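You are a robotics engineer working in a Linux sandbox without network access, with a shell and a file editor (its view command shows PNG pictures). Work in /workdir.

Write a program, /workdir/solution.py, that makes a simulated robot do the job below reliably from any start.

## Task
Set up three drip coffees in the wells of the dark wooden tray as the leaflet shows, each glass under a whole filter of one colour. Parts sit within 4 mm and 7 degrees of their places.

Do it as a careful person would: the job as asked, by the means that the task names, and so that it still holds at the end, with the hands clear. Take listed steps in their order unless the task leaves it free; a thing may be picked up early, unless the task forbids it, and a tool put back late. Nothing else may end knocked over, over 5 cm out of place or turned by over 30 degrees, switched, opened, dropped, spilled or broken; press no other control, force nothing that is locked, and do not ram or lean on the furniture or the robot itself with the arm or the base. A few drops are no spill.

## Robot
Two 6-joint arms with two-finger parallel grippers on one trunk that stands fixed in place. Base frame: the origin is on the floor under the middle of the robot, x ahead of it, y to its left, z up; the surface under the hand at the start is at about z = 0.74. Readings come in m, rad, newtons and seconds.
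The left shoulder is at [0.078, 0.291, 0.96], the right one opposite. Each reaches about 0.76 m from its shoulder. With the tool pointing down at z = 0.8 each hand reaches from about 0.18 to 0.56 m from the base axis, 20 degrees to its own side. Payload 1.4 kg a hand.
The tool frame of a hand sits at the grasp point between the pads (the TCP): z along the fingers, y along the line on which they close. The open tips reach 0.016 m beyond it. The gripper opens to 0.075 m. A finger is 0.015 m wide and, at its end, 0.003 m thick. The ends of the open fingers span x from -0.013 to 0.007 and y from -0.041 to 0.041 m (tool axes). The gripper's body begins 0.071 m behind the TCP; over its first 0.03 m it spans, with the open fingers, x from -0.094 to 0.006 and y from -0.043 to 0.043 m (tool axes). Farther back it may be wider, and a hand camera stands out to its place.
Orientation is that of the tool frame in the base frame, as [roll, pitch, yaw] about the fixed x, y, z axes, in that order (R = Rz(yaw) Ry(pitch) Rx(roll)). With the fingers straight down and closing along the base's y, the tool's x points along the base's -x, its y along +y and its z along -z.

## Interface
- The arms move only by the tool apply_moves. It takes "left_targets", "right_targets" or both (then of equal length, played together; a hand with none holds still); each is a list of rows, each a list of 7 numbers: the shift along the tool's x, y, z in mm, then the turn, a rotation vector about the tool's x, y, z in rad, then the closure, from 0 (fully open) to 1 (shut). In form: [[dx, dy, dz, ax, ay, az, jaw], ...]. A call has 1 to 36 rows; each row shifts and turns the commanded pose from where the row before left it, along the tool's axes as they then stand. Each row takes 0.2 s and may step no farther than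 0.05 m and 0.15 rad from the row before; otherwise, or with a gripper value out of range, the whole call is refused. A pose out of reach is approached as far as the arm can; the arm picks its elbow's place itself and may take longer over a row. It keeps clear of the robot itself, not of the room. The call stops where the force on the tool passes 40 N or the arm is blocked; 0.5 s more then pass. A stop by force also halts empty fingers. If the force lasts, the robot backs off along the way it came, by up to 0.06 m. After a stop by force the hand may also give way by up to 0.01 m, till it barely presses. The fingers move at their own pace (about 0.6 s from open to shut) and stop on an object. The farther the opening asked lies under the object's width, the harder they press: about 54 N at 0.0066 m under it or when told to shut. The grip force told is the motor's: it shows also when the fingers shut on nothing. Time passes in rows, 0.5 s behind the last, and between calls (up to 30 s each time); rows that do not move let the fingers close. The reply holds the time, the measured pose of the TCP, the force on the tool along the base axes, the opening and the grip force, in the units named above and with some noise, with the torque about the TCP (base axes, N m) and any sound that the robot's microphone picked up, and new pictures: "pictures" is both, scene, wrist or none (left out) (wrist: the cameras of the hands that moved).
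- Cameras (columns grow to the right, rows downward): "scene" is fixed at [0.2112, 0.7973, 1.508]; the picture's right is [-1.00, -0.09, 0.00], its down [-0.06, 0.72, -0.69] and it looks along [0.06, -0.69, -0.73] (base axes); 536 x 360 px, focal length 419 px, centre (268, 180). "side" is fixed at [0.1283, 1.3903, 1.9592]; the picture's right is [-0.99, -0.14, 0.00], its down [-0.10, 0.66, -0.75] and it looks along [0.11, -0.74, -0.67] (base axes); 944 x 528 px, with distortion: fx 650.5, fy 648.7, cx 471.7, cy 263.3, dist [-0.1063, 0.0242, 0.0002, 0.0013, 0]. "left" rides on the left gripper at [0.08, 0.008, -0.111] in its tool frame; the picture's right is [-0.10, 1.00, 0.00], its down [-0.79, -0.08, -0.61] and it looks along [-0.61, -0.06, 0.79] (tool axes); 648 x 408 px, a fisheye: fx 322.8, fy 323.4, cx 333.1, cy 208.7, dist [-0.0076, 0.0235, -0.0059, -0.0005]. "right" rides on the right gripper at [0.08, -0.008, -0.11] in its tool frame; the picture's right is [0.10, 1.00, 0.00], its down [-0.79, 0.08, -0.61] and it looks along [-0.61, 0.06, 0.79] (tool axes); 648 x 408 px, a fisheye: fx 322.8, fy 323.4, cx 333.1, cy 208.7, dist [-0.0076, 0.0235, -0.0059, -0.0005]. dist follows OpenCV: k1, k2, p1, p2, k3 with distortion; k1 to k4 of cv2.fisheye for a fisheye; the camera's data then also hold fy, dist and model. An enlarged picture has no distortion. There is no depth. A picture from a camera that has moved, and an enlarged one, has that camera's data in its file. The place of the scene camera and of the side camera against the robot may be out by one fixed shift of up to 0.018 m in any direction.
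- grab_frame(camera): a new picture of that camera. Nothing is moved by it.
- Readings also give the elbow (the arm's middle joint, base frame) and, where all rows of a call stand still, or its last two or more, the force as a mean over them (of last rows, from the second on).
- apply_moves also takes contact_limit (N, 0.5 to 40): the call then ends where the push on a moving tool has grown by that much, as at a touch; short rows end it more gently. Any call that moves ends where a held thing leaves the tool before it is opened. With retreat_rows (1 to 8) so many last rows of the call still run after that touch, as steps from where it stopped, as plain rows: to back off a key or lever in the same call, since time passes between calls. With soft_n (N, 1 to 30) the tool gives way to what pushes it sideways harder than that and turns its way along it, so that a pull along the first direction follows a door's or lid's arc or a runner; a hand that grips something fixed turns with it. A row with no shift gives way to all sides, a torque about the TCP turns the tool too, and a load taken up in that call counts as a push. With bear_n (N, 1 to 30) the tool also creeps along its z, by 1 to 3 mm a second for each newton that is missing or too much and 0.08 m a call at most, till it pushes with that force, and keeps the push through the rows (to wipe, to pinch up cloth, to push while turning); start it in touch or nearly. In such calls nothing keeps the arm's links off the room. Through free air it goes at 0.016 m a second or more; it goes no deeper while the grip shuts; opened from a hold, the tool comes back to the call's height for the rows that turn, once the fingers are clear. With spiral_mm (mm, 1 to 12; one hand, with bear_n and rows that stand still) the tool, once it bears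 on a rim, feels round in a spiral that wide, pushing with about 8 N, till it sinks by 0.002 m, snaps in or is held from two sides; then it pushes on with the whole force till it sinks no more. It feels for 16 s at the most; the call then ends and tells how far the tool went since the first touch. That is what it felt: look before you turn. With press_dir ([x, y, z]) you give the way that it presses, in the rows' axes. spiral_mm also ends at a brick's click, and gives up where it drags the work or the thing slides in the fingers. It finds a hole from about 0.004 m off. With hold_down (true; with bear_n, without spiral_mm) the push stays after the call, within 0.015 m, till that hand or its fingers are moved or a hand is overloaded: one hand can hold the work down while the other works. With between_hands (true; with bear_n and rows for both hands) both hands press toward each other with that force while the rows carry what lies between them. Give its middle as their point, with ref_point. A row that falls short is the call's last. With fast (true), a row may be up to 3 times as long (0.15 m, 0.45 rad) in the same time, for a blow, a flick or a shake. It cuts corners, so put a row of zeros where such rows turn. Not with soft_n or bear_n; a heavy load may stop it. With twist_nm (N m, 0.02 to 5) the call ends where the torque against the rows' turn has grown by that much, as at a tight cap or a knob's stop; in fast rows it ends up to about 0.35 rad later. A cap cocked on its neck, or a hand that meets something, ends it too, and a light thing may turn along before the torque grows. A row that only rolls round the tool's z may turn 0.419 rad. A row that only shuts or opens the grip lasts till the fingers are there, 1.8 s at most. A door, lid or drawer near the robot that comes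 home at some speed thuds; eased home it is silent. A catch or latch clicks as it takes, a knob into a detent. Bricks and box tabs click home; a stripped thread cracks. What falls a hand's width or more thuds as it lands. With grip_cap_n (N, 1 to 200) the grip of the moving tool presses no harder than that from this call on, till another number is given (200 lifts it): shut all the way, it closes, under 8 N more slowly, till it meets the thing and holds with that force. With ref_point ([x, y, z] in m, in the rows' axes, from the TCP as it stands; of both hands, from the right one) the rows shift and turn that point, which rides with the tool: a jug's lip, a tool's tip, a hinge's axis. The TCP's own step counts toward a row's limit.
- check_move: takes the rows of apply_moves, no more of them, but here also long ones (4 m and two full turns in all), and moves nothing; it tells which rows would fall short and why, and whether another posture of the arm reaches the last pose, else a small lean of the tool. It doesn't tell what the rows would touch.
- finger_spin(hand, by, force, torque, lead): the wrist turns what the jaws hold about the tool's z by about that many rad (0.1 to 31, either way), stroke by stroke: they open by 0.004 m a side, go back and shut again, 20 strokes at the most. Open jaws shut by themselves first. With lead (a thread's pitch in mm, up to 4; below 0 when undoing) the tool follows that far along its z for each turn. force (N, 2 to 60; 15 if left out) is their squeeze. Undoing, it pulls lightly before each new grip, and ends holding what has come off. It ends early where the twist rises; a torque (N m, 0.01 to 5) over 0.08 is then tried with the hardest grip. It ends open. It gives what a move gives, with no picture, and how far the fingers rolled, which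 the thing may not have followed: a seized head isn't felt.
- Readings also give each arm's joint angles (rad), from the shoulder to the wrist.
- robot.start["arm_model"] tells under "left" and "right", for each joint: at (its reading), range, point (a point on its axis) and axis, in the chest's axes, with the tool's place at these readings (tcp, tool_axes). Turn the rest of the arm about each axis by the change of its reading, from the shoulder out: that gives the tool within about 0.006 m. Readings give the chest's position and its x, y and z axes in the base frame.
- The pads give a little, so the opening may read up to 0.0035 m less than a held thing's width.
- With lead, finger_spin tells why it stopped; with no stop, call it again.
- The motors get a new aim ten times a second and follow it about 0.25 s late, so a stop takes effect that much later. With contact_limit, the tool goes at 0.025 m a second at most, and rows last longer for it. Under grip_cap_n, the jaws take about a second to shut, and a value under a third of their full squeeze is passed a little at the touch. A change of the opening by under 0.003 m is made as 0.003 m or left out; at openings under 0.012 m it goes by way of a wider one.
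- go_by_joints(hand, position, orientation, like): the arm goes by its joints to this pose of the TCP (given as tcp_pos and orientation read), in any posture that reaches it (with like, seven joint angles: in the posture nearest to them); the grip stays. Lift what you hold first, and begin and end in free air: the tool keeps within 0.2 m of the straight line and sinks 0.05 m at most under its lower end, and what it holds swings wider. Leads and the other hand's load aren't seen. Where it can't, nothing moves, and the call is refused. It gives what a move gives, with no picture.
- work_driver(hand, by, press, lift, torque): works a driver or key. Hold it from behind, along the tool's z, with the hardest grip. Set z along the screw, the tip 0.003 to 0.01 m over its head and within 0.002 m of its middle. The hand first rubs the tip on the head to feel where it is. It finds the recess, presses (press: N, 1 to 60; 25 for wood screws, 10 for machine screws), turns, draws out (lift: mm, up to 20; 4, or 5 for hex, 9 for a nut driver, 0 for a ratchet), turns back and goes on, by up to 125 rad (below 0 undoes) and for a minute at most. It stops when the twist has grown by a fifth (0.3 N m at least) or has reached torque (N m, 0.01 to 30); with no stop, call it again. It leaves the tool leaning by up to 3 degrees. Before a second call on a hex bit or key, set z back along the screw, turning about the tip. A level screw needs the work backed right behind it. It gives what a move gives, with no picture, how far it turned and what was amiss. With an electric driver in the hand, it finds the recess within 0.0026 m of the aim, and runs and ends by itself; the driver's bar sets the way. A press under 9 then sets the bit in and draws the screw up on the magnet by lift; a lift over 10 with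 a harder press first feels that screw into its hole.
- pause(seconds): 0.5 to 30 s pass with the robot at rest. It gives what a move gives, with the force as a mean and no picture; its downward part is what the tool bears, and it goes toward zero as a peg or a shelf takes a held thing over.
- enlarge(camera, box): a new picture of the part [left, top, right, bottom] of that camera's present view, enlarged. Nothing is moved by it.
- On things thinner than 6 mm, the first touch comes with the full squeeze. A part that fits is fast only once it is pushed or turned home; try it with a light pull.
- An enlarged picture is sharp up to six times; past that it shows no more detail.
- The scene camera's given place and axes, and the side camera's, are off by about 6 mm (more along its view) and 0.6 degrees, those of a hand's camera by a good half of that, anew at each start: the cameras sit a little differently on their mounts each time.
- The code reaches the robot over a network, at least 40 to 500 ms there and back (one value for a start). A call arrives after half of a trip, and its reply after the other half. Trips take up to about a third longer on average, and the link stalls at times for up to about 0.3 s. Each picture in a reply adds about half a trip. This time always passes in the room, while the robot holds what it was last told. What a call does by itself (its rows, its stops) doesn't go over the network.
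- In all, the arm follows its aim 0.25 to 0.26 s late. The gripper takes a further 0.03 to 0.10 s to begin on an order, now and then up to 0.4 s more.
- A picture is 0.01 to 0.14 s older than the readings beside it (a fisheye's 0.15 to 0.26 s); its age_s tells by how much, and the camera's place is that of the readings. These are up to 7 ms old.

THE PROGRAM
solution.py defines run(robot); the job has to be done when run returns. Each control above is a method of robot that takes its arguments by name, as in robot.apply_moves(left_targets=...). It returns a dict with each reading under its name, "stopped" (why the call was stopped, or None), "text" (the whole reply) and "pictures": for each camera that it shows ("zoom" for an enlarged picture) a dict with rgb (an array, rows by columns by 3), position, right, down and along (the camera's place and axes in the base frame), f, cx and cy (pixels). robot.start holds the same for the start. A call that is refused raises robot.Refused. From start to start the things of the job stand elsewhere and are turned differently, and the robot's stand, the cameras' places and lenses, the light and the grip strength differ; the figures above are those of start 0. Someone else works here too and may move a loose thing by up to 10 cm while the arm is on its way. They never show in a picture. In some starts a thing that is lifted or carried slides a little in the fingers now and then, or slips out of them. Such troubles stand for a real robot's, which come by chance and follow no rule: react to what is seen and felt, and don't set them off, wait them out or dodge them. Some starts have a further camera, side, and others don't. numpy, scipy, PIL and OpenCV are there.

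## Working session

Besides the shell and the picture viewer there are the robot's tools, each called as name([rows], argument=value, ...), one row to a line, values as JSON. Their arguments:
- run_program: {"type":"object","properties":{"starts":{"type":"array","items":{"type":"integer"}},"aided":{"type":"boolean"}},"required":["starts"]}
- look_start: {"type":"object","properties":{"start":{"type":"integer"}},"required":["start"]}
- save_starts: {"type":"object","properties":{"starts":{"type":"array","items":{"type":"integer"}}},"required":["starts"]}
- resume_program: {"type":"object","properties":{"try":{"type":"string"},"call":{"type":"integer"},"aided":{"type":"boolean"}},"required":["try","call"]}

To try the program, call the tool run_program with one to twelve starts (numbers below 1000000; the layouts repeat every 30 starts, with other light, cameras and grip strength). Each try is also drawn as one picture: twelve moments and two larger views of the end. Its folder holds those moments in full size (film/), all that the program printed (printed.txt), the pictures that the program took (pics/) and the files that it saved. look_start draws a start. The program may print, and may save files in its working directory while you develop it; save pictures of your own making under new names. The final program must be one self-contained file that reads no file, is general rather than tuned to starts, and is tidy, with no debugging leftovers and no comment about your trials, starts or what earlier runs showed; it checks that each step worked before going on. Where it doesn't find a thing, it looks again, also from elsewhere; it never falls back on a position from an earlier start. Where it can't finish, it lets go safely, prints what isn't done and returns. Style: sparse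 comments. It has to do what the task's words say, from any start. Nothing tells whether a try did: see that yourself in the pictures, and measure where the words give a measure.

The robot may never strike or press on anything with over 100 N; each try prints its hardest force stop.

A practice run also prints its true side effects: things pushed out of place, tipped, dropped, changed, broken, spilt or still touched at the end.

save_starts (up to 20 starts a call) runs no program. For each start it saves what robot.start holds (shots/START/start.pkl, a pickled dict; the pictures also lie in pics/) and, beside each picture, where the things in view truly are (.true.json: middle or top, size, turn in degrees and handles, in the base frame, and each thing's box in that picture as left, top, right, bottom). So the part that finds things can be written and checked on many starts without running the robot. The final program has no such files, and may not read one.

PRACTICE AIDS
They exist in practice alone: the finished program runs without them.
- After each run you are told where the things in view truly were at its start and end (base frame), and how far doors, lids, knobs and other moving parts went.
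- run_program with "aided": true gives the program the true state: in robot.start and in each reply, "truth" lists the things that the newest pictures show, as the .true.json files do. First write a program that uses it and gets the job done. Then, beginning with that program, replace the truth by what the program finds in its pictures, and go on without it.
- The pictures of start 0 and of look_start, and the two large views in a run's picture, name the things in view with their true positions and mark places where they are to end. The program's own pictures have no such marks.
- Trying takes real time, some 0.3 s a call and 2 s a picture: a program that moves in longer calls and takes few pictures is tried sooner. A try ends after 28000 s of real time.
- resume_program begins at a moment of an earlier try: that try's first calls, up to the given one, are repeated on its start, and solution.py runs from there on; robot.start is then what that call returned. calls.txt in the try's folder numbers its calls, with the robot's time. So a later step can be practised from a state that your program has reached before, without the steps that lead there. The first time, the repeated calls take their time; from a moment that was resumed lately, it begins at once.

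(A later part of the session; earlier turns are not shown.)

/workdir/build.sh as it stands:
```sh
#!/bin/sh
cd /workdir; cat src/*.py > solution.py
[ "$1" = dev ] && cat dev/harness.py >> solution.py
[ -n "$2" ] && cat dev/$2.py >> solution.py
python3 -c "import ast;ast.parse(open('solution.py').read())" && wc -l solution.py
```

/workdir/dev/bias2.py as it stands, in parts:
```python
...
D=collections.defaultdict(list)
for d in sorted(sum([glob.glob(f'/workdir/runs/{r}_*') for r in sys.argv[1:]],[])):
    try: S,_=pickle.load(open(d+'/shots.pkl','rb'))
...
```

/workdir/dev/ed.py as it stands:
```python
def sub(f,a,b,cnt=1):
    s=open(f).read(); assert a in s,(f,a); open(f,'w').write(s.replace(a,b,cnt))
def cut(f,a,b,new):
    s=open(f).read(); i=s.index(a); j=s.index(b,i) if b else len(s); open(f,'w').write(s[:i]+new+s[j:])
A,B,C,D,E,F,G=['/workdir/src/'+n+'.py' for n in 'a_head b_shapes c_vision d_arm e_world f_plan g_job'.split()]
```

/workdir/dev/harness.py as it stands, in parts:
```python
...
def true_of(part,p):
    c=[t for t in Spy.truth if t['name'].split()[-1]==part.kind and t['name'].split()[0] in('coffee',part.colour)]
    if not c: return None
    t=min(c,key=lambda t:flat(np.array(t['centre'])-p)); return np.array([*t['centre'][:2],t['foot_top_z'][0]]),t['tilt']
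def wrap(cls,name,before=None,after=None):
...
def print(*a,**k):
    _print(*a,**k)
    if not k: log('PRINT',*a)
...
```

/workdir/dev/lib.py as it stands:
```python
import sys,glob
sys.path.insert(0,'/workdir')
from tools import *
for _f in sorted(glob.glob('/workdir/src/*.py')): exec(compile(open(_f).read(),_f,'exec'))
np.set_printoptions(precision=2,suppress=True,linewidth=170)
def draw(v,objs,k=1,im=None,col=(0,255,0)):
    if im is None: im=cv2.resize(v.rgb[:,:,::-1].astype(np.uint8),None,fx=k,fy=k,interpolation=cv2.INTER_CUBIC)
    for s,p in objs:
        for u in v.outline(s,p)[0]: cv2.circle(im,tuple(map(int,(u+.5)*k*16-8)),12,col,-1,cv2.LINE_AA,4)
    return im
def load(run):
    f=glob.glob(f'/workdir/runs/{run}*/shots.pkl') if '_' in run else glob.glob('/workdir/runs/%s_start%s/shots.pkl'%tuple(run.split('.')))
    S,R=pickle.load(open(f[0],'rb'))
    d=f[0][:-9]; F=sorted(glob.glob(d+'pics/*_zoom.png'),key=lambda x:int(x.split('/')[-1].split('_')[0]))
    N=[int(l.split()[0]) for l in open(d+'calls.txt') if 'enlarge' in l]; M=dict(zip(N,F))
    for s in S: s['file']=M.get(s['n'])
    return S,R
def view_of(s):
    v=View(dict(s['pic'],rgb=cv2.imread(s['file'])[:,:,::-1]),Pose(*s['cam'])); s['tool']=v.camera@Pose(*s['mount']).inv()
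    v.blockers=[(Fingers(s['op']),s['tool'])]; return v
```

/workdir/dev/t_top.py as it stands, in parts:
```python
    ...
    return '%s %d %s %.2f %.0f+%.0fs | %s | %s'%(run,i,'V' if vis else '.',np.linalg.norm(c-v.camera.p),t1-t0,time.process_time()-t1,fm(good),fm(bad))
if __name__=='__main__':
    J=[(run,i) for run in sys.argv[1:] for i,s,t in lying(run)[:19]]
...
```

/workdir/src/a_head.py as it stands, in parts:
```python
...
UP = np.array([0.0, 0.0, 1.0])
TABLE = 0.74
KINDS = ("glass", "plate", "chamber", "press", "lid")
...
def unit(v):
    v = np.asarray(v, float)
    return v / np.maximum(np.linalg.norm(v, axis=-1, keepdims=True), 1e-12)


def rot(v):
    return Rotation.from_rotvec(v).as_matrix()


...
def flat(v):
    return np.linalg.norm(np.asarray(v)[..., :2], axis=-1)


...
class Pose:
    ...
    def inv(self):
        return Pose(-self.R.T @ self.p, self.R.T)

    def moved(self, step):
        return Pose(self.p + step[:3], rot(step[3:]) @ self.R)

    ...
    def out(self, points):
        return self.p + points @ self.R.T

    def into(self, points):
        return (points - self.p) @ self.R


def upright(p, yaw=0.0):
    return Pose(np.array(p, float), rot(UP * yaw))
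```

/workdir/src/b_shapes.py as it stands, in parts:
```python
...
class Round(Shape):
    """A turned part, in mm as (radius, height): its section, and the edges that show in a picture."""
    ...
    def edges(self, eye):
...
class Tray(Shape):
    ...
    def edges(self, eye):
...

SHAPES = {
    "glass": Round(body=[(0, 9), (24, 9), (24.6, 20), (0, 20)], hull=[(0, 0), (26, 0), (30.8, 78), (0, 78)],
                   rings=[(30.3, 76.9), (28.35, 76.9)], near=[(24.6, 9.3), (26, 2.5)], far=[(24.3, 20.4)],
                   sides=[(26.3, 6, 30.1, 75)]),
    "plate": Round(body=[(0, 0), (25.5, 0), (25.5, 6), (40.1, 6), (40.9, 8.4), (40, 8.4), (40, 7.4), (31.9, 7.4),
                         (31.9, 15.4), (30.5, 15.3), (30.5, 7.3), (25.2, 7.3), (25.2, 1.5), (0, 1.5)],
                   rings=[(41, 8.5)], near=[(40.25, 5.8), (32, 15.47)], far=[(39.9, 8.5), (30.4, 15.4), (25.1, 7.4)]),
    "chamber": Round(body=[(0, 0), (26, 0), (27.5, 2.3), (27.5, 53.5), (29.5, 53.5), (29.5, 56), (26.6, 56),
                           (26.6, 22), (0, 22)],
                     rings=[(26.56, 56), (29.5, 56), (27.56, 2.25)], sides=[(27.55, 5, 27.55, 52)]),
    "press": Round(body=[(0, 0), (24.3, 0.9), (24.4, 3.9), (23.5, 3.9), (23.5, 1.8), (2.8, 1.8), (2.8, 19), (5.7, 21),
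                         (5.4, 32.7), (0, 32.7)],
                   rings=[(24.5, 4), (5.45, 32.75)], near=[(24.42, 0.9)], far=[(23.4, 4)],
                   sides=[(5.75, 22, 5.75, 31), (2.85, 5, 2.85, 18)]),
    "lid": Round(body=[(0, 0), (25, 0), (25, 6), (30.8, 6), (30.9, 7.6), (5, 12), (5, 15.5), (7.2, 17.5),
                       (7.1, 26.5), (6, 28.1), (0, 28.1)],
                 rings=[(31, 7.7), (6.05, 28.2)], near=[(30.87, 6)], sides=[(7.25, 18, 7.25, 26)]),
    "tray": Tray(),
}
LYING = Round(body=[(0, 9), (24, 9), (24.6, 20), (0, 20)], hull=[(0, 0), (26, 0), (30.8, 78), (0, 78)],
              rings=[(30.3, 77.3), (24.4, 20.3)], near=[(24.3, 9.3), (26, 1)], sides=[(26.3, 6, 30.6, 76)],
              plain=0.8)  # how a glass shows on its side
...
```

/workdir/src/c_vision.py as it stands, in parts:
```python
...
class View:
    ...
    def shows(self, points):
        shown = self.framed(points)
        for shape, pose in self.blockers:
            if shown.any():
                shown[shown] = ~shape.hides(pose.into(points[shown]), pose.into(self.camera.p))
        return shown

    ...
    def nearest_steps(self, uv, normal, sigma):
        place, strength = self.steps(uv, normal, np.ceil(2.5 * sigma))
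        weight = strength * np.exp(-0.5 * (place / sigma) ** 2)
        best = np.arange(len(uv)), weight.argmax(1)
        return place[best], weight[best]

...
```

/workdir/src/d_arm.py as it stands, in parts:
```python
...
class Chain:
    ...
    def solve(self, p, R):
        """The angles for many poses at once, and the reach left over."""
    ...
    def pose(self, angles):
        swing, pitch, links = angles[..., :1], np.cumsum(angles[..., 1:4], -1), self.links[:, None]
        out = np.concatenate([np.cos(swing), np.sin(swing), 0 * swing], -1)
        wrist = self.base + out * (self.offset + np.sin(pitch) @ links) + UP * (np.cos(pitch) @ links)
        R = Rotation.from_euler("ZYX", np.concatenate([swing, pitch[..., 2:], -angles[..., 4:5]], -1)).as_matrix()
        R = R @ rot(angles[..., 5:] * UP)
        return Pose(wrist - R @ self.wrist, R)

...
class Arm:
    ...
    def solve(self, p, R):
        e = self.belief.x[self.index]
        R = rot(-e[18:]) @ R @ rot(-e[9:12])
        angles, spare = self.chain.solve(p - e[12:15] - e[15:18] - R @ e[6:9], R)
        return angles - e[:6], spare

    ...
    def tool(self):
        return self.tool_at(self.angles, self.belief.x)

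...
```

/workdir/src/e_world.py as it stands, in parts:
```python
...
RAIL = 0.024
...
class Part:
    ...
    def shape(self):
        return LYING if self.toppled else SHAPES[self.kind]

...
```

```bash
cd /workdir && cat > dev/edgecal.py <<'E'
from lib import *
import multiprocessing as mp, collections
cv2.setNumThreads(1)
Z=dict(glass=.751,plate=.823,chamber=.8306,press=.8526,lid=.8804,tray=.74)
def outline(v,shape,pose):
    eye=pose.into(v.camera.p); local,along=shape.edges(eye); sh=v.shows(pose.out(local)); local,along=local[sh],along[sh]
    uv,normal,motion,_=v.outline(shape,pose); return local,along,eye,uv,normal,motion
def one(s):
    v=view_of(s); base=list(v.blockers)+[(Stand,upright([0,0,0]))]; objs=[]; offs=[]
    if s['load']: base.append((SHAPES[s['load'][0]],s['tool']@Pose(*s['load'][2:])))
    for k,c,p,R,ok,slot in s['parts']:
        T=[t for t in s['truth'] if t['name'].split()[-1]==k]
        if not T or R[2,2]<.9999: continue
        t=min(T,key=lambda t:flat(np.array(t['centre'])-p))
        if flat(np.array(t['centre'])-p)>.014 or t.get('tilt',0)>0: continue
        z=Z[k] if slot is not None or k=='tray' else round((p[2]-TABLE)/RAIL)*RAIL+TABLE
        q=np.r_[t['centre'][:2],z]; objs.append([k,slot,Pose(q,R),ok]); 
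        if ok: offs.append(p-q)
    if len(offs)<3: return None
    off=np.mean(offs,0)
    for o in objs: o[2].p=o[2].p+off
    use=[o for o in objs if o[3]]; n=len(use); c0=v.camera.p.copy(); x=np.zeros(6+4*n)
    prior=np.r_[[.005]*3,[.02]*3,np.tile([.0003,.0003,.0001,.005],n)]
    P0=[o[2] for o in use]
    for sigma in (5,3.5,2.5,2,1.5,1.5):
        G=Pose(c0+x[:3]-rot(x[3:6])@c0,rot(x[3:6]))
        for i,o in enumerate(use): o[2]=G@P0[i].moved(np.r_[x[6+4*i:9+4*i],0,0,x[9+4*i]])
        rows=[]
        for i,o in enumerate(use):
            v.blockers=base+[(SHAPES[q[0]],q[2]) for q in objs if q is not o and flat(q[2].p-o[2].p)<.25]
            local,along,eye,uv,normal,motion=outline(v,SHAPES[o[0]],o[2])
            if len(uv)<5: continue
            gap,w=v.nearest_steps(uv,normal,sigma); J=np.zeros((len(uv),len(x)))
            J[:,:3]=motion[:,:3]; J[:,3:6]=np.cross(o[2].out(local)-c0,motion[:,:3]); J[:,6+4*i:9+4*i]=motion[:,:3]; J[:,9+4*i]=motion[:,5]
            rad=unit(local*[1,1,0]); dr=(motion[:,:3]*(rad@o[2].R.T)).sum(1); dz=motion[:,2]
            cs=(rad[:,:2]*unit((eye-local)*[1,1,0])[:,:2]).sum(1)
            keys=[(o[0],)+(('all',) if o[0]=='tray' else ('side',round(flat(l)*1e3)//10) if abs(a[2])>.5 else (round(flat(l)*1e3,2),round(l[2]*1e3,2),'near' if c>0 else 'far')) for l,a,c in zip(local,along,cs)]
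            rows.append((J,gap,w,dr,dz,keys))
        if not rows: return None
        J,gap,w,dr,dz=(np.concatenate([r[k] for r in rows]) for k in range(5)); keys=sum([r[5] for r in rows],[])
        W=w/2.0**2; A=J.T@(J*W[:,None])+np.diag(prior**-2); step=np.linalg.solve(A,J.T@(W*gap)-x/prior**2); xl=x.copy(); x=x+step
    if w.mean()<.45: return None
    return dict(J=J,gap=gap,W=W,dr=dr*1e-3,dz=dz*1e-3,keys=keys,x=xl,prior=prior,pitch=np.degrees(x[3:6]@v.camera.R[:,0]),top=max((KINDS.index(o[0]) for o in use if o[1] is not None),default=-1),load=s['load'] and s['load'][0])
if __name__=='__main__':
    S=[]
    for d in sorted(sum([glob.glob(f'/workdir/runs/{r}_*') for r in sys.argv[1:]],[])):
        S+=[s for s in load(d.split('/')[-1].replace('_start','.'))[0] if s['pic']['f']>600 and s['truth'] and s['file'] and sum(p[4] for p in s['parts'])>=3]
    print(len(S)); 
    with mp.Pool(2) as P: R=[r for r in P.imap(one,S,8) if r]
    pickle.dump(R,open('/tmp/edgecal.pkl','wb')); print(len(R))
E
cat > dev/edgefit.py <<'E'
from lib import *
import collections
R=pickle.load(open('/tmp/edgecal.pkl','rb'))
D=collections.defaultdict(list)
for r in R: D[r['top'],r['load']].append(r['pitch'])
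for k in sorted(D,key=str):
    if len(D[k])>8: print('top',k,len(D[k]),'pitch %.2f±%.2f'%(np.mean(D[k]),np.std(D[k])))
keys=sorted({k for r in R for k in r['keys'] if k[0]!='tray'},key=str); I={k:i for i,k in enumerate(keys)}; m=2*len(keys)
A=np.zeros((m,m)); b=np.zeros(m); cnt=np.zeros(len(keys)); ws=np.zeros(len(keys))
for r in R:
    K=np.zeros((len(r['gap']),m))
    for j,k in enumerate(r['keys']):
        if k in I: K[j,2*I[k]]=r['dr'][j]; K[j,2*I[k]+1]=r['dz'][j]*(k[1]!='side'); cnt[I[k]]+=1; ws[I[k]]+=r['W'][j]*4
    J,W=r['J'],r['W']; N=J.T@(J*W[:,None])+np.diag(r['prior']**-2); C=J.T@(K*W[:,None]); g=J.T@(W*r['gap'])-r['x']/r['prior']**2
    A+=K.T@(K*W[:,None])-C.T@np.linalg.solve(N,C); b+=K.T@(W*r['gap'])-C.T@np.linalg.solve(N,g)
A+=np.eye(m)/.1**2; d=np.linalg.solve(A,b); sd=np.sqrt(np.diag(np.linalg.inv(A)))
for k,i in I.items(): print(k,int(cnt[i]),'w%.2f'%(ws[i]/cnt[i]),'dr %.2f dz %.2f'%tuple(d[2*i:2*i+2]),'(%.2f %.2f)'%tuple(sd[2*i:2*i+2]))
E
cd dev && time python3 edgecal.py 020 025 && python3 edgefit.py
```

```text
988
988
top (-1, 'glass') 31 pitch 0.05±0.10
top (-1, None) 29 pitch 0.11±0.13
top (0, 'plate') 225 pitch 0.08±0.10
top (0, None) 44 pitch 0.06±0.09
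top (1, 'chamber') 122 pitch 0.09±0.14
top (1, 'plate') 15 pitch 0.07±0.08
top (1, None) 35 pitch 0.01±0.28
top (2, 'chamber') 21 pitch 0.04±0.11
top (2, 'lid') 145 pitch -0.07±0.21
top (2, 'press') 227 pitch 0.05±0.16
top (2, None) 59 pitch -0.08±0.27
top (4, 'lid') 23 pitch 0.07±0.12
('chamber', 'side', 2) 21604 w0.83 dr 0.18 dz 0.00 (0.01 0.10)
('chamber', np.float64(26.56), np.float64(56.0), 'far') 12189 w0.95 dr 0.08 dz 0.06 (0.01 0.02)
('chamber', np.float64(26.56), np.float64(56.0), 'near') 18739 w0.93 dr 0.11 dz 0.06 (0.01 0.02)
('chamber', np.float64(27.56), np.float64(2.25), 'far') 982 w0.82 dr 0.15 dz -0.01 (0.02 0.10)
('chamber', np.float64(27.56), np.float64(2.25), 'near') 12741 w0.84 dr 0.11 dz -0.24 (0.01 0.03)
('chamber', np.float64(29.5), np.float64(56.0), 'far') 14503 w0.77 dr -0.04 dz 0.10 (0.01 0.02)
('chamber', np.float64(29.5), np.float64(56.0), 'near') 20852 w0.87 dr 0.00 dz 0.01 (0.01 0.02)
('glass', 'side', 2) 17909 w0.77 dr 0.04 dz 0.00 (0.01 0.10)
('glass', 'side', 3) 1507 w0.73 dr 0.07 dz 0.00 (0.01 0.10)
('glass', np.float64(24.3), np.float64(20.4), 'far') 10247 w0.52 dr -0.26 dz 0.22 (0.02 0.04)
('glass', np.float64(24.6), np.float64(9.3), 'near') 10386 w0.62 dr 0.35 dz 0.22 (0.02 0.04)
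('glass', np.float64(26.0), np.float64(2.5), 'near') 3316 w0.84 dr 0.03 dz -0.14 (0.02 0.06)
('glass', np.float64(28.35), np.float64(76.9), 'far') 2212 w0.84 dr -0.07 dz 0.09 (0.02 0.03)
('glass', np.float64(28.35), np.float64(76.9), 'near') 5854 w0.88 dr -0.09 dz 0.01 (0.02 0.03)
('glass', np.float64(30.3), np.float64(76.9), 'far') 2406 w0.83 dr 0.03 dz 0.20 (0.02 0.03)
('glass', np.float64(30.3), np.float64(76.9), 'near') 6542 w0.93 dr 0.08 dz 0.11 (0.01 0.03)
('lid', 'side', 0) 1212 w0.95 dr 0.03 dz 0.00 (0.03 0.10)
('lid', np.float64(30.87), np.float64(6.0), 'near') 5605 w0.78 dr -0.16 dz 0.06 (0.04 0.04)
('lid', np.float64(31.0), np.float64(7.7), 'far') 4930 w0.84 dr -0.07 dz 0.03 (0.04 0.04)
('lid', np.float64(31.0), np.float64(7.7), 'near') 5989 w0.80 dr 0.00 dz -0.16 (0.03 0.04)
('lid', np.float64(6.05), np.float64(28.2), 'far') 1086 w0.85 dr 0.16 dz -0.14 (0.06 0.06)
('lid', np.float64(6.05), np.float64(28.2), 'near') 1117 w0.63 dr -0.02 dz -0.16 (0.06 0.06)
('plate', np.float64(25.1), np.float64(7.4), 'far') 2234 w0.76 dr -0.03 dz 0.35 (0.03 0.04)
('plate', np.float64(30.4), np.float64(15.4), 'far') 7179 w0.82 dr -0.11 dz 0.51 (0.01 0.03)
('plate', np.float64(32.0), np.float64(15.47), 'near') 25660 w0.67 dr -0.05 dz 0.24 (0.01 0.02)
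('plate', np.float64(39.9), np.float64(8.5), 'far') 18716 w0.82 dr -0.09 dz 0.30 (0.01 0.03)
('plate', np.float64(40.25), np.float64(5.8), 'near') 21923 w0.81 dr -0.20 dz 0.17 (0.01 0.02)
('plate', np.float64(41.0), np.float64(8.5), 'far') 24516 w0.79 dr -0.06 dz 0.22 (0.01 0.02)
('plate', np.float64(41.0), np.float64(8.5), 'near') 31535 w0.86 dr -0.09 dz 0.12 (0.01 0.02)
('press', 'side', 0) 2427 w0.90 dr 0.06 dz 0.00 (0.02 0.10)
('press', np.float64(23.4), np.float64(4.0), 'far') 2720 w0.79 dr 0.20 dz 0.17 (0.04 0.05)
('press', np.float64(24.42), np.float64(0.9), 'near') 2749 w0.92 dr -0.05 dz 0.02 (0.04 0.05)
('press', np.float64(24.5), np.float64(4.0), 'far') 3040 w0.76 dr -0.10 dz -0.19 (0.04 0.05)
('press', np.float64(24.5), np.float64(4.0), 'near') 3005 w0.87 dr 0.08 dz 0.03 (0.03 0.05)
('press', np.float64(5.45), np.float64(32.75), 'far') 921 w0.70 dr 0.04 dz 0.07 (0.05 0.06)
('press', np.float64(5.45), np.float64(32.75), 'near') 945 w0.82 dr 0.01 dz 0.05 (0.05 0.06)
real	1m15.717s
user	2m24.092s
sys	0m2.374s
```

```bash
cd /workdir/dev && cat > bias3.py <<'E'
from lib import *
import collections
D=collections.defaultdict(list)
for d in sorted(sum([glob.glob(f'/workdir/runs/{r}_*') for r in sys.argv[1:]],[])):
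    try: S,_=pickle.load(open(d+'/shots.pkl','rb'))
    except Exception: continue
    for s in S:
        if s['pic']['f']<600 or not s['truth']: continue
        cam=Pose(*s['cam']); tool=cam@Pose(*s['mount']).inv(); h=unit(np.cross(tool.R[:,1],UP))[:2]; sd=1 if s['hand']=='left' else -1
        Rh=np.array([h,[-h[1]*sd,h[0]*sd]]); st={}
        for k,c,p,R,ok,slot in s['parts']:
            T=[t for t in s['truth'] if t['name'].split()[-1]==k]
            if not T or (slot is None and k!='tray') or (k!='tray' and flat(p-tool.p)>.03): continue
            t=min(T,key=lambda t:flat(np.array(t['centre'])-p))
            if flat(np.array(t['centre'])-p)<.014: st[k]=(Rh@(p-t['centre'])[:2]*1e3,ok,(p[2]-t['foot_top_z'][0])*1e3,t.get('tilt',0))
        if 'glass' in st:
            top=max(KINDS.index(k) for k in st if k!='tray')
            for k in st:
                D[top,str(s['load'] and s['load'][0]),k].append(np.r_[st[k][0]-st['glass'][0],st[k][1:]])
            if s['load']:
                k=s['load'][0]; held=tool@Pose(*s['load'][2:]); T=[t for t in s['truth'] if t['name'].split()[-1]==k]
                if T:
                    c=held.out(SHAPES[k].middle); t=min(T,key=lambda t:np.linalg.norm(np.array(t['centre'])-c))
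                    if flat(c-t['centre'])<.014: D[top,k,'held'].append(np.r_[Rh@(c-t['centre'])[:2]*1e3-st['glass'][0],1,(c[2]-t['centre'][2])*1e3,t['tilt']])
for k in sorted(D):
    a=np.array(D[k])
    if len(a)>20 and k[2]!='glass': print(k,len(a),'est-true rel glass',a[:,:2].mean(0),a[:,:2].std(0),'seen %.2f dz %.2f tilt %.2f'%tuple(a[:,2:].mean(0)))
E
python3 bias3.py 019 020 025
```

```text
(0, 'None', 'tray') 93 est-true rel glass [ 0.43 -0.26] [1.13 0.83] seen 0.99 dz -0.14 tilt 0.00
(0, 'plate', 'held') 363 est-true rel glass [0.32 0.23] [0.49 0.4 ] seen 1.00 dz 0.08 tilt 0.23
(0, 'plate', 'tray') 363 est-true rel glass [0.04 0.04] [0.86 0.61] seen 0.98 dz -0.17 tilt 0.00
(1, 'None', 'plate') 92 est-true rel glass [0.14 0.58] [0.65 0.67] seen 0.01 dz -0.05 tilt 0.00
(1, 'None', 'tray') 92 est-true rel glass [0.1  0.05] [0.84 0.59] seen 0.98 dz -0.16 tilt 0.00
(1, 'chamber', 'held') 355 est-true rel glass [-0.67  0.49] [0.72 0.63] seen 1.00 dz 0.12 tilt 0.40
(1, 'chamber', 'plate') 355 est-true rel glass [0.3  0.24] [0.61 0.61] seen 0.98 dz 0.20 tilt 0.00
(1, 'chamber', 'tray') 355 est-true rel glass [0.08 0.05] [0.78 0.73] seen 0.69 dz -0.25 tilt 0.00
(2, 'None', 'chamber') 88 est-true rel glass [-0.43  0.41] [0.79 0.92] seen 0.00 dz -0.21 tilt 0.00
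(2, 'None', 'plate') 88 est-true rel glass [0.1  0.25] [0.75 0.71] seen 1.00 dz 0.17 tilt 0.00
(2, 'None', 'tray') 88 est-true rel glass [0.1  0.09] [0.77 0.7 ] seen 0.52 dz -0.25 tilt 0.00
(2, 'press', 'chamber') 371 est-true rel glass [-0.9   0.39] [0.79 0.65] seen 1.00 dz -0.17 tilt 0.00
(2, 'press', 'held') 369 est-true rel glass [-1.23  0.56] [1.55 0.67] seen 1.00 dz 0.42 tilt 0.45
(2, 'press', 'plate') 371 est-true rel glass [-0.03  0.18] [0.72 0.62] seen 0.96 dz 0.21 tilt 0.00
(2, 'press', 'tray') 371 est-true rel glass [0.05 0.12] [0.95 0.52] seen 0.45 dz -0.32 tilt 0.00
(3, 'None', 'chamber') 84 est-true rel glass [-1.26  0.29] [1.14 0.73] seen 0.99 dz -0.11 tilt 0.00
(3, 'None', 'plate') 84 est-true rel glass [-0.24  0.19] [0.87 0.71] seen 0.95 dz 0.17 tilt 0.00
(3, 'None', 'press') 84 est-true rel glass [-1.33  0.01] [1.44 0.9 ] seen 0.00 dz -0.15 tilt 0.00
(3, 'None', 'tray') 84 est-true rel glass [0.11 0.13] [0.95 0.52] seen 0.10 dz -0.32 tilt 0.00
(3, 'lid', 'chamber') 324 est-true rel glass [-0.94  0.23] [0.77 0.82] seen 0.86 dz -0.19 tilt 0.01
(3, 'lid', 'held') 324 est-true rel glass [-0.69  0.38] [1.07 0.82] seen 1.00 dz -0.01 tilt 0.60
(3, 'lid', 'plate') 324 est-true rel glass [-0.    0.02] [0.74 0.78] seen 0.97 dz 0.25 tilt 0.00
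(3, 'lid', 'press') 324 est-true rel glass [-0.9  -0.39] [1.35 1.31] seen 0.00 dz -0.14 tilt 0.01
(3, 'lid', 'tray') 324 est-true rel glass [0.14 0.2 ] [0.87 0.62] seen 0.19 dz -0.33 tilt 0.00
(4, 'None', 'chamber') 95 est-true rel glass [-0.94  0.28] [0.88 0.89] seen 0.11 dz -0.15 tilt 0.00
(4, 'None', 'lid') 95 est-true rel glass [-0.75  0.32] [1.16 1.04] seen 0.00 dz -0.35 tilt 0.00
(4, 'None', 'plate') 95 est-true rel glass [0.1  0.16] [0.77 0.77] seen 1.00 dz 0.24 tilt 0.00
(4, 'None', 'press') 95 est-true rel glass [-0.87 -0.25] [1.16 1.28] seen 0.00 dz -0.13 tilt 0.00
(4, 'None', 'tray') 95 est-true rel glass [0.12 0.2 ] [0.97 0.61] seen 0.29 dz -0.32 tilt 0.00
```

```bash
cd /workdir/dev && python3 - <<'E'
from ed import *
f='edgecal.py'
sub(f,"    return dict(J=J,","    h=unit(np.cross(s['tool'].R[:,1],UP)); st={o[0]:(x[6+4*i:9+4*i]@h*1e3,x[8+4*i]*1e3) for i,o in enumerate(use) if o[0]=='tray' or o[1] is not None and flat(o[2].p-s['tool'].p)<.03}\n    return dict(st=st,J=J,")
sub('edgefit.py',"keys=sorted(","""D=collections.defaultdict(list)
for r in R:
    for k,v in r['st'].items(): D[r['top'],str(r['load']),k].append(v)
for k in sorted(D):
    if len(D[k])>20: print(k,len(D[k]),np.mean(D[k],0),np.std(D[k],0))
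keys=sorted(""")
E
python3 edgecal.py 020 025 && python3 edgefit.py | sed -n 13,50p | grep -v "'side'\|float64"; python3 - <<'E'
import sys; sys.path.insert(0,'/workdir/dev')
from lib import *
S,_=load('025.24'); 
for t in S[-1]['truth']: print(t)
E
```

```text
988
988
(-1, 'glass', 'tray') 31 [ 0.01 -0.  ] [0.08 0.01]
(0, 'None', 'glass') 36 [-0.11 -0.01] [0.18 0.01]
(0, 'None', 'tray') 43 [0.06 0.  ] [0.15 0.01]
(0, 'plate', 'glass') 220 [-0.07 -0.  ] [0.17 0.02]
(0, 'plate', 'tray') 220 [ 0.05 -0.01] [0.15 0.02]
(1, 'None', 'plate') 27 [ 0.1  -0.01] [0.16 0.03]
(1, 'None', 'tray') 34 [-0.11 -0.01] [0.22 0.02]
(1, 'chamber', 'plate') 121 [0.08 0.  ] [0.14 0.03]
(1, 'chamber', 'tray') 121 [-0.07 -0.01] [0.18 0.02]
(2, 'None', 'chamber') 37 [-0.38  0.02] [0.23 0.03]
(2, 'None', 'plate') 56 [ 0.27 -0.02] [0.29 0.03]
(2, 'chamber', 'plate') 21 [0.07 0.01] [0.1  0.02]
(2, 'lid', 'chamber') 133 [-0.38  0.  ] [0.21 0.02]
(2, 'lid', 'plate') 143 [ 0.35 -0.01] [0.24 0.03]
(2, 'lid', 'tray') 40 [ 0.05 -0.  ] [0.14 0.01]
(2, 'press', 'chamber') 227 [-0.26  0.01] [0.2  0.02]
(2, 'press', 'plate') 218 [ 0.25 -0.01] [0.23 0.02]
(2, 'press', 'tray') 135 [ 0.05 -0.01] [0.14 0.01]
(4, 'lid', 'chamber') 21 [-0.48 -0.  ] [0.24 0.02]
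(4, 'lid', 'plate') 23 [0.48 0.01] [0.32 0.03]
{'name': 'coffee tray', 'centre': [0.53, 0.05, 0.749], 'size': [0.36, 0.11, 0.018], 'yaw': -90.0, 'tilt': 0, 'foot_top_z': [0.74, 0.758]}
{'name': 'coffee glass', 'centre': [0.53, 0.049, 0.79], 'size': [0.06, 0.062, 0.078], 'yaw': 169.0, 'tilt': 0, 'foot_top_z': [0.751, 0.829]}
{'name': 'red filter plate', 'centre': [0.53, 0.165, 0.831], 'size': [0.082, 0.082, 0.016], 'yaw': -132.0, 'tilt': 0, 'foot_top_z': [0.823, 0.839]}
{'name': 'red filter chamber', 'centre': [0.53, 0.164, 0.859], 'size': [0.058, 0.059, 0.056], 'yaw': 151.0, 'tilt': 0, 'foot_top_z': [0.831, 0.887]}
{'name': 'red filter press', 'centre': [0.529, 0.164, 0.869], 'size': [0.049, 0.049, 0.033], 'yaw': 1.0, 'tilt': 0, 'foot_top_z': [0.853, 0.886]}
{'name': 'red filter lid', 'centre': [0.531, 0.165, 0.895], 'size': [0.062, 0.062, 0.028], 'yaw': -71.0, 'tilt': 0, 'foot_top_z': [0.881, 0.909]}
{'name': 'coffee glass', 'centre': [0.531, 0.166, 0.79], 'size': [0.06, 0.062, 0.078], 'yaw': 135.0, 'tilt': 0, 'foot_top_z': [0.751, 0.829]}
{'name': 'gold filter plate', 'centre': [0.53, 0.05, 0.831], 'size': [0.082, 0.082, 0.016], 'yaw': -137.0, 'tilt': 0, 'foot_top_z': [0.823, 0.839]}
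{'name': 'gold filter chamber', 'centre': [0.531, 0.051, 0.859], 'size': [0.058, 0.059, 0.056], 'yaw': -28.0, 'tilt': 0, 'foot_top_z': [0.831, 0.887]}
{'name': 'gold filter press', 'centre': [0.532, 0.051, 0.869], 'size': [0.049, 0.049, 0.033], 'yaw': 4.0, 'tilt': 0, 'foot_top_z': [0.853, 0.886]}
{'name': 'gold filter lid', 'centre': [0.531, 0.052, 0.895], 'size': [0.062, 0.062, 0.028], 'yaw': 67.0, 'tilt': 0, 'foot_top_z': [0.881, 0.909]}
{'name': 'coffee glass', 'centre': [0.532, -0.066, 0.79], 'size': [0.06, 0.062, 0.078], 'yaw': 57.0, 'tilt': 0, 'foot_top_z': [0.751, 0.829]}
{'name': 'blue filter plate', 'centre': [0.532, -0.065, 0.831], 'size': [0.082, 0.082, 0.016], 'yaw': -160.0, 'tilt': 0, 'foot_top_z': [0.823, 0.839]}
{'name': 'blue filter chamber', 'centre': [0.531, -0.064, 0.859], 'size': [0.058, 0.059, 0.056], 'yaw': -62.0, 'tilt': 0, 'foot_top_z': [0.831, 0.887]}
{'name': 'blue filter press', 'centre': [0.532, -0.064, 0.869], 'size': [0.049, 0.049, 0.033], 'yaw': 164.0, 'tilt': 0, 'foot_top_z': [0.853, 0.886]}
{'name': 'blue filter lid', 'centre': [0.531, -0.063, 0.895], 'size': [0.062, 0.062, 0.028], 'yaw': 63.0, 'tilt': 0, 'foot_top_z': [0.881, 0.909]}
```

```bash
cd /workdir/dev && python3 - <<'E'
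from ed import *
cut(B,'SHAPES = {','LYING = ','''SHAPES = {
    "glass": Round(body=[(0, 9), (24, 9), (24.6, 20), (0, 20)], hull=[(0, 0), (26, 0), (30.8, 78), (0, 78)],
                   rings=[(30.36, 77.05), (28.27, 76.95)], near=[(24.95, 9.5), (26, 2.35)], far=[(24.05, 20.6)],
                   sides=[(26.35, 6, 30.15, 75)]),
    "plate": Round(body=[(0, 0), (25.5, 0), (25.5, 6), (39.9, 6), (40.8, 8.5), (40, 8.5), (40, 7.4), (31.9, 7.4),
                         (31.9, 15.6), (30.5, 15.6), (30.5, 7.3), (25.2, 7.3), (25.2, 1.5), (0, 1.5)],
                   rings=[(40.92, 8.67)], near=[(40.05, 5.97), (31.95, 15.7)],
                   far=[(39.8, 8.8), (30.3, 15.9), (25.07, 7.75)]),
    "chamber": Round(body=[(0, 0), (26, 0), (27.5, 2.3), (27.5, 53.5), (29.45, 53.5), (29.45, 56), (26.7, 56),
                           (26.7, 22), (0, 22)],
                     rings=[(26.66, 56.06), (29.49, 56.05), (27.67, 2)], sides=[(27.73, 5, 27.73, 52)]),
    "press": Round(body=[(0, 0), (24.3, 0.9), (24.4, 3.9), (23.6, 3.9), (23.6, 1.8), (2.8, 1.8), (2.8, 19), (5.7, 21),
                         (5.4, 32.7), (0, 32.7)],
                   rings=[(24.5, 3.95), (5.47, 32.8)], near=[(24.37, 0.9)], far=[(23.6, 4.15)],
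                   sides=[(5.8, 22, 5.8, 31), (2.9, 5, 2.9, 18)]),
    "lid": Round(body=[(0, 0), (25, 0), (25, 6), (30.6, 6), (30.9, 7.5), (5, 12), (5, 15.5), (7.2, 17.5),
                       (7.1, 26.5), (6, 28), (0, 28)],
                 rings=[(30.97, 7.62), (6.1, 28.05)], near=[(30.7, 6.05)], sides=[(7.28, 18, 7.28, 26)]),
    "tray": Tray(),
}
''')
E
python3 edgecal.py 020 025 && python3 edgefit.py | sed 's/np.float64//g'
```

```text
988
988
top (-1, 'glass') 31 pitch 0.03±0.10
top (-1, None) 29 pitch 0.05±0.14
top (0, 'plate') 225 pitch 0.02±0.08
top (0, None) 44 pitch 0.03±0.08
top (1, 'chamber') 122 pitch 0.05±0.15
top (1, 'plate') 15 pitch 0.02±0.08
top (1, None) 35 pitch 0.04±0.25
top (2, 'chamber') 21 pitch 0.04±0.09
top (2, 'lid') 145 pitch -0.15±0.18
top (2, 'press') 227 pitch -0.04±0.16
top (2, None) 59 pitch -0.12±0.29
top (4, 'lid') 23 pitch -0.00±0.10
(-1, 'glass', 'tray') 31 [-0.02  0.01] [0.09 0.01]
(0, 'None', 'glass') 36 [-0.04 -0.01] [0.17 0.01]
(0, 'None', 'tray') 43 [0.01 0.01] [0.15 0.01]
(0, 'plate', 'glass') 220 [-0.02 -0.  ] [0.16 0.02]
(0, 'plate', 'tray') 220 [ 0.01 -0.  ] [0.15 0.02]
(1, 'None', 'plate') 27 [ 0.13 -0.  ] [0.2  0.03]
(1, 'None', 'tray') 34 [-0.1 -0. ] [0.22 0.02]
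(1, 'chamber', 'plate') 121 [0.06 0.  ] [0.15 0.03]
(1, 'chamber', 'tray') 121 [-0.02 -0.  ] [0.18 0.02]
(2, 'None', 'chamber') 37 [-0.19 -0.  ] [0.27 0.03]
(2, 'None', 'plate') 56 [0.19 0.  ] [0.28 0.03]
(2, 'chamber', 'plate') 21 [0.08 0.02] [0.1  0.02]
(2, 'lid', 'chamber') 133 [-0.22 -0.01] [0.24 0.02]
(2, 'lid', 'plate') 143 [0.25 0.01] [0.25 0.03]
(2, 'lid', 'tray') 40 [-0.02 -0.  ] [0.13 0.01]
(2, 'press', 'chamber') 227 [-0.08 -0.  ] [0.23 0.02]
(2, 'press', 'plate') 218 [0.14 0.01] [0.26 0.03]
(2, 'press', 'tray') 135 [ 0.01 -0.01] [0.15 0.01]
(4, 'lid', 'chamber') 21 [-0.29 -0.01] [0.23 0.01]
(4, 'lid', 'plate') 23 [0.38 0.02] [0.29 0.02]
('chamber', 'side', 2) 21929 w0.87 dr 0.02 dz 0.00 (0.01 0.10)
('chamber', (26.66), (56.06), 'far') 12181 w0.95 dr -0.01 dz 0.04 (0.01 0.02)
('chamber', (26.66), (56.06), 'near') 18729 w0.94 dr 0.02 dz 0.03 (0.01 0.02)
('chamber', (27.67), (2.0), 'far') 1576 w0.81 dr 0.09 dz 0.03 (0.01 0.10)
('chamber', (27.67), (2.0), 'near') 12235 w0.87 dr 0.02 dz -0.04 (0.01 0.03)
('chamber', (29.49), (56.05), 'far') 14500 w0.77 dr -0.03 dz 0.08 (0.01 0.02)
('chamber', (29.49), (56.05), 'near') 20763 w0.88 dr 0.01 dz -0.01 (0.01 0.02)
('glass', 'side', 2) 17501 w0.78 dr 0.01 dz 0.00 (0.01 0.10)
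('glass', 'side', 3) 1984 w0.72 dr 0.06 dz 0.00 (0.01 0.10)
('glass', (24.05), (20.6), 'far') 10046 w0.55 dr -0.37 dz 0.36 (0.02 0.03)
('glass', (24.95), (9.5), 'near') 10347 w0.67 dr 0.28 dz 0.34 (0.02 0.04)
('glass', (26.0), (2.35), 'near') 3456 w0.86 dr 0.04 dz -0.03 (0.02 0.06)
('glass', (28.27), (76.95), 'far') 2204 w0.85 dr 0.01 dz 0.06 (0.02 0.03)
('glass', (28.27), (76.95), 'near') 5812 w0.90 dr -0.01 dz -0.01 (0.02 0.03)
('glass', (30.36), (77.05), 'far') 2431 w0.85 dr -0.03 dz 0.11 (0.02 0.03)
('glass', (30.36), (77.05), 'near') 6594 w0.93 dr 0.03 dz -0.02 (0.01 0.03)
('lid', 'side', 0) 1210 w0.96 dr 0.00 dz 0.00 (0.03 0.10)
('lid', (30.7), (6.05), 'near') 5559 w0.82 dr -0.08 dz 0.00 (0.04 0.04)
('lid', (30.97), (7.62), 'far') 4929 w0.83 dr -0.06 dz 0.09 (0.04 0.04)
('lid', (30.97), (7.62), 'near') 5994 w0.80 dr 0.02 dz -0.12 (0.03 0.04)
('lid', (6.1), (28.05), 'far') 1090 w0.85 dr 0.19 dz -0.06 (0.06 0.06)
('lid', (6.1), (28.05), 'near') 1122 w0.65 dr -0.02 dz -0.11 (0.06 0.06)
('plate', (25.07), (7.75), 'far') 2249 w0.76 dr -0.03 dz 0.14 (0.03 0.04)
('plate', (30.3), (15.9), 'far') 7116 w0.82 dr -0.06 dz 0.21 (0.01 0.03)
('plate', (31.95), (15.7), 'near') 25675 w0.66 dr -0.05 dz 0.08 (0.01 0.02)
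('plate', (39.8), (8.8), 'far') 18738 w0.80 dr -0.05 dz 0.15 (0.01 0.03)
('plate', (40.05), (5.97), 'near') 19926 w0.85 dr -0.17 dz -0.10 (0.01 0.03)
('plate', (40.92), (8.67), 'far') 24533 w0.78 dr -0.02 dz 0.09 (0.01 0.02)
('plate', (40.92), (8.67), 'near') 31611 w0.85 dr -0.06 dz 0.00 (0.01 0.02)
('press', 'side', 0) 2427 w0.90 dr 0.01 dz 0.00 (0.02 0.10)
('press', (23.6), (4.15), 'far') 2722 w0.87 dr 0.08 dz 0.05 (0.04 0.05)
('press', (24.37), (0.9), 'near') 2750 w0.92 dr -0.03 dz 0.03 (0.04 0.05)
('press', (24.5), (3.95), 'far') 3046 w0.80 dr -0.14 dz -0.13 (0.04 0.05)
('press', (24.5), (3.95), 'near') 2999 w0.88 dr 0.05 dz 0.10 (0.03 0.05)
('press', (5.47), (32.8), 'far') 919 w0.70 dr 0.03 dz 0.05 (0.05 0.06)
('press', (5.47), (32.8), 'near') 947 w0.82 dr 0.00 dz 0.04 (0.05 0.06)
```

```bash
cd /workdir/dev && python3 - <<'E'
from ed import *
cut(B,'SHAPES = {','LYING = ','''SHAPES = {
    "glass": Round(body=[(0, 9), (24, 9), (24.6, 20), (0, 20)], hull=[(0, 0), (26, 0), (30.8, 78), (0, 78)],
                   rings=[(30.38, 77.1), (28.26, 76.97)], near=[(25.3, 9.95), (26.05, 2.3)], far=[(23.6, 21.05)],
                   sides=[(26.35, 6, 30.2, 75)]),
    "plate": Round(body=[(0, 0), (25.5, 0), (25.5, 6), (39.7, 6), (40.75, 8.5), (39.9, 8.5), (39.9, 7.4), (31.8, 7.4),
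                         (31.8, 15.6), (30.4, 15.6), (30.4, 7.3), (25.2, 7.3), (25.2, 1.5), (0, 1.5)],
                   rings=[(40.86, 8.75)], near=[(39.8, 5.85), (31.88, 15.85)],
                   far=[(39.72, 9.05), (30.2, 16.2), (25.03, 8)]),
    "chamber": Round(body=[(0, 0), (26, 0), (27.5, 2.3), (27.5, 53.5), (29.45, 53.5), (29.45, 56), (26.7, 56),
                           (26.7, 22), (0, 22)],
                     rings=[(26.67, 56.11), (29.48, 56.1), (27.71, 1.95)], sides=[(27.76, 5, 27.76, 52)]),
    "press": Round(body=[(0, 0), (24.3, 0.9), (24.4, 3.9), (23.6, 3.9), (23.6, 1.8), (2.8, 1.8), (2.8, 19), (5.7, 21),
                         (5.4, 32.7), (0, 32.7)],
                   rings=[(24.48, 3.95), (5.48, 32.85)], near=[(24.35, 0.93)], far=[(23.7, 4.2)],
                   sides=[(5.8, 22, 5.8, 31), (2.9, 5, 2.9, 18)]),
    "lid": Round(body=[(0, 0), (25, 0), (25, 6), (30.5, 6), (30.9, 7.5), (5, 12), (5, 15.5), (7.2, 17.5),
                       (7.1, 26.5), (6, 27.9), (0, 27.9)],
                 rings=[(30.95, 7.6), (6.2, 27.95)], near=[(30.6, 6.05)], sides=[(7.28, 18, 7.28, 26)]),
    "tray": Tray(),
}
''')
E
python3 edgecal.py 020 025 && python3 edgefit.py | sed 's/np.float64//g' | tail -n +13 | cut -c1-62 | paste - - 
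```

```text
988
988
(-1, 'glass', 'tray') 31 [-0.02  0.01] [0.1  0.01]	(0, 'None', 'glass') 36 [-0.   -0.01] [0.17 0.01]
(0, 'None', 'tray') 43 [-0.01  0.01] [0.15 0.01]	(0, 'plate', 'glass') 220 [ 0.01 -0.  ] [0.16 0.02]
(0, 'plate', 'tray') 220 [-0.01  0.  ] [0.15 0.02]	(1, 'None', 'plate') 27 [ 0.14 -0.  ] [0.21 0.03]
(1, 'None', 'tray') 34 [-0.08  0.  ] [0.21 0.02]	(1, 'chamber', 'plate') 121 [0.05 0.  ] [0.15 0.03]
(1, 'chamber', 'tray') 121 [-0.01  0.  ] [0.2  0.02]	(2, 'None', 'chamber') 37 [-0.14 -0.01] [0.3  0.04]
(2, 'None', 'plate') 56 [0.17 0.01] [0.31 0.04]	(2, 'chamber', 'plate') 21 [0.08 0.02] [0.11 0.02]
(2, 'lid', 'chamber') 133 [-0.17 -0.  ] [0.26 0.02]	(2, 'lid', 'plate') 143 [0.23 0.01] [0.28 0.03]
(2, 'lid', 'tray') 40 [-0.05 -0.01] [0.12 0.01]	(2, 'press', 'chamber') 227 [-0.03 -0.01] [0.25 0.02]
(2, 'press', 'plate') 218 [0.12 0.02] [0.31 0.03]	(2, 'press', 'tray') 135 [-0.01 -0.01] [0.16 0.01]
(4, 'lid', 'chamber') 21 [-0.23 -0.01] [0.27 0.01]	(4, 'lid', 'plate') 23 [0.37 0.02] [0.33 0.02]
('chamber', 'side', 2) 21966 w0.87 dr -0.01 dz 0.00 (0.01 0.10	('chamber', (26.67), (56.11), 'far') 12403 w0.95 dr -0.02 dz 0
('chamber', (26.67), (56.11), 'near') 19026 w0.94 dr 0.01 dz 0	('chamber', (27.71), (1.95), 'far') 1740 w0.81 dr 0.07 dz 0.06
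('chamber', (27.71), (1.95), 'near') 11871 w0.86 dr -0.01 dz 0	('chamber', (29.48), (56.1), 'far') 14501 w0.77 dr -0.02 dz 0.
('chamber', (29.48), (56.1), 'near') 20763 w0.88 dr 0.01 dz -0	('glass', 'side', 2) 17536 w0.78 dr 0.00 dz 0.00 (0.01 0.10)
('glass', 'side', 3) 2003 w0.72 dr 0.03 dz 0.00 (0.01 0.10)	('glass', (23.6), (21.05), 'far') 9888 w0.62 dr -0.36 dz 0.34 
('glass', (25.3), (9.95), 'near') 10488 w0.70 dr 0.20 dz 0.24 	('glass', (26.05), (2.3), 'near') 3419 w0.86 dr 0.00 dz -0.03 
('glass', (28.26), (76.97), 'far') 2223 w0.84 dr 0.03 dz 0.04 	('glass', (28.26), (76.97), 'near') 5851 w0.90 dr 0.01 dz -0.0
('glass', (30.38), (77.1), 'far') 2454 w0.85 dr -0.04 dz 0.08 	('glass', (30.38), (77.1), 'near') 6620 w0.93 dr 0.03 dz -0.06
('lid', 'side', 0) 1214 w0.95 dr 0.00 dz 0.00 (0.03 0.10)	('lid', (30.6), (6.05), 'near') 5569 w0.82 dr -0.03 dz -0.00 (
('lid', (30.95), (7.6), 'far') 4933 w0.83 dr -0.04 dz 0.11 (0.	('lid', (30.95), (7.6), 'near') 6000 w0.81 dr 0.03 dz -0.10 (0
('lid', (6.2), (27.95), 'far') 1097 w0.85 dr 0.20 dz -0.02 (0.	('lid', (6.2), (27.95), 'near') 1123 w0.65 dr -0.00 dz -0.09 (
('plate', (25.03), (8.0), 'far') 2247 w0.75 dr -0.02 dz 0.02 (	('plate', (30.2), (16.2), 'far') 6987 w0.80 dr -0.02 dz 0.06 (
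('plate', (31.88), (15.85), 'near') 25690 w0.65 dr -0.04 dz -0	('plate', (39.72), (9.05), 'far') 18761 w0.79 dr -0.03 dz 0.09
('plate', (39.8), (5.85), 'near') 16636 w0.86 dr -0.12 dz -0.1	('plate', (40.86), (8.75), 'far') 24540 w0.77 dr 0.01 dz 0.04 
('plate', (40.86), (8.75), 'near') 31670 w0.84 dr -0.04 dz -0.	('press', 'side', 0) 2430 w0.90 dr 0.01 dz 0.00 (0.02 0.10)
('press', (23.7), (4.2), 'far') 2717 w0.88 dr 0.03 dz -0.00 (0	('press', (24.35), (0.93), 'near') 2754 w0.92 dr -0.02 dz 0.02
('press', (24.48), (3.95), 'far') 3051 w0.81 dr -0.15 dz -0.11	('press', (24.48), (3.95), 'near') 3008 w0.87 dr 0.06 dz 0.12 
('press', (5.48), (32.85), 'far') 921 w0.70 dr 0.02 dz 0.03 (0	('press', (5.48), (32.85), 'near') 948 w0.82 dr 0.00 dz 0.02 (
```

```bash
cd /workdir/dev && python3 - <<'E'
from ed import *
sub(B,'near=[(25.3, 9.95), (26.05, 2.3)], far=[(23.6, 21.05)]','near=[(25.6, 10.3), (26.05, 2.3)], far=[(23.0, 21.6)]')
E
python3 edgecal.py 025 && python3 edgefit.py | sed 's/np.float64//g' | grep "glass"; cd .. && ./build.sh dev; cat dev/t_survey.py
```

```text
509
509
top (-1, 'glass') 13 pitch 0.01±0.08
(0, 'plate', 'glass') 113 [0.05 0.  ] [0.17 0.01]
('glass', 'side', 2) 8950 w0.78 dr 0.00 dz 0.00 (0.01 0.10)
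('glass', 'side', 3) 1055 w0.71 dr 0.03 dz 0.00 (0.02 0.10)
('glass', (23.0), (21.6), 'far') 4727 w0.68 dr -0.07 dz 0.10 (0.02 0.04)
('glass', (25.6), (10.3), 'near') 5322 w0.71 dr 0.11 dz 0.16 (0.03 0.04)
('glass', (26.05), (2.3), 'near') 1797 w0.85 dr 0.01 dz 0.02 (0.03 0.07)
('glass', (28.26), (76.97), 'far') 1107 w0.86 dr 0.04 dz 0.04 (0.03 0.05)
('glass', (28.26), (76.97), 'near') 2958 w0.90 dr 0.01 dz -0.03 (0.02 0.04)
('glass', (30.38), (77.1), 'far') 1234 w0.85 dr -0.04 dz 0.11 (0.03 0.04)
('glass', (30.38), (77.1), 'near') 3328 w0.93 dr 0.03 dz -0.04 (0.02 0.04)
1846 solution.py
from lib import *
import time, multiprocessing as mp
cv2.setNumThreads(1)
class Rob: pass
def setup(run):
    S,_=load(run); r=Rob(); r.start=start(0)
    b=Belief(); arms={n:Arm(r,n,b) for n in('left','right')}; W=World(b); shots=[]; T=[]
    for s in S[:14]:
        a=arms[s['hand']]; a.mount=Pose(*s['mount'])
        shots.append(Shot(a,dict(s['pic'],rgb=cv2.imread(s['file'])[:,:,::-1]),s['angles'],s['op']))
        for t in s['truth']:
            if t['name'].split()[-1] in KINDS+('tray',) and not any(u['name']==t['name'] and np.allclose(u['centre'],t['centre'],atol=.02) for u in T): T.append(t)
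    return W,list(arms.values()),shots,T
def report(W,T):
    E=[]; bad=[]
    for t in T:
        k=t['name'].split(); c=[p for p in W.standing() if p.kind==k[-1] and (k[0]=='coffee' or k[-1]=='tray' or p.colour==k[0])]
        e=min([p.pose.p[:2]-t['centre'][:2] for p in c],key=np.linalg.norm) if c else np.array([np.nan]*2)
        if not np.linalg.norm(e)<.03: bad.append(t['name']+(' WRONG' if c and k[0]!='coffee' else ''))
        else: E.append(e*1e3)
    E=np.array(E+[[np.nan]*2]); return 'n%d mean %s sd %s bad %s unsure %s'%(len(T),np.nanmean(E,0).round(1),np.nanstd(E,0).round(1),bad,[str(p) for p in W.unsure()])
def one(run):
    W,arms,shots,T=setup(run); t=time.process_time()
    W.take_stock(shots)
    return '%s %.0fs %s'%(run,time.process_time()-t,report(W,T))
if __name__=='__main__':
    runs=sys.argv[1:] or [f.split('/')[-2].replace('_start','.') for f in sorted(glob.glob('/workdir/runs/*/shots.pkl')) if f.split('/')[-2]>'012']
    with mp.Pool(2) as P:
        for r in P.imap(one,runs): print(r,flush=True)
```

```bash
cd /workdir/dev && sed -i 's/near=\[(25.6, 10.3), (26.05, 2.3)\], far=\[(23.0, 21.6)\]/near=[(25.7, 10.45), (26.05, 2.3)], far=[(22.9, 21.7)]/' ../src/b_shapes.py && cd .. && ./build.sh dev && cd dev && (timeout 560 python3 t_survey.py $(ls -d ../runs/025_* ../runs/020_* | sed 's/.*runs\///; s/_start/./') | cut -c1-150)
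```

```text
1846 solution.py
020.101 71s n16 mean [-0.   0.4] sd [0.8 0.5] bad [] unsure []
020.102 68s n16 mean [-2.  -0.3] sd [1.5 0.8] bad [] unsure []
020.103 68s n16 mean [2.8 2.4] sd [1.2 1. ] bad [] unsure []
020.105 66s n16 mean [ 0.8 -1.1] sd [1.5 0.9] bad [] unsure []
020.106 68s n16 mean [-4.3  2.9] sd [2.3 1. ] bad [] unsure []
020.109 68s n16 mean [-0.2 -0.5] sd [0.8 1. ] bad [] unsure ['gold plate']
020.110 65s n16 mean [-3.5  0.2] sd [1.  1.1] bad [] unsure []
020.111 68s n16 mean [-1.2  1.1] sd [0.5 0.7] bad [] unsure []
020.112 68s n16 mean [-4.2  1.3] sd [0.7 0.5] bad [] unsure []
020.113 73s n16 mean [-2.3 -2.5] sd [4.  5.1] bad ['coffee tray', 'gold filter plate WRONG'] unsure ['clear glass', 'gold plate']
020.98 69s n16 mean [-0.2  1.8] sd [2.8 1.1] bad [] unsure []
020.99 70s n16 mean [-8.7  0.7] sd [1.1 0.8] bad [] unsure ['clear glass']
025.103 70s n16 mean [3.1 2.6] sd [1. 1.] bad [] unsure []
025.106 69s n16 mean [-4.1  2.7] sd [3.6 1.4] bad [] unsure ['red lid']
025.109 65s n16 mean [ 0.  -0.4] sd [0.5 0.9] bad [] unsure ['gold plate']
```

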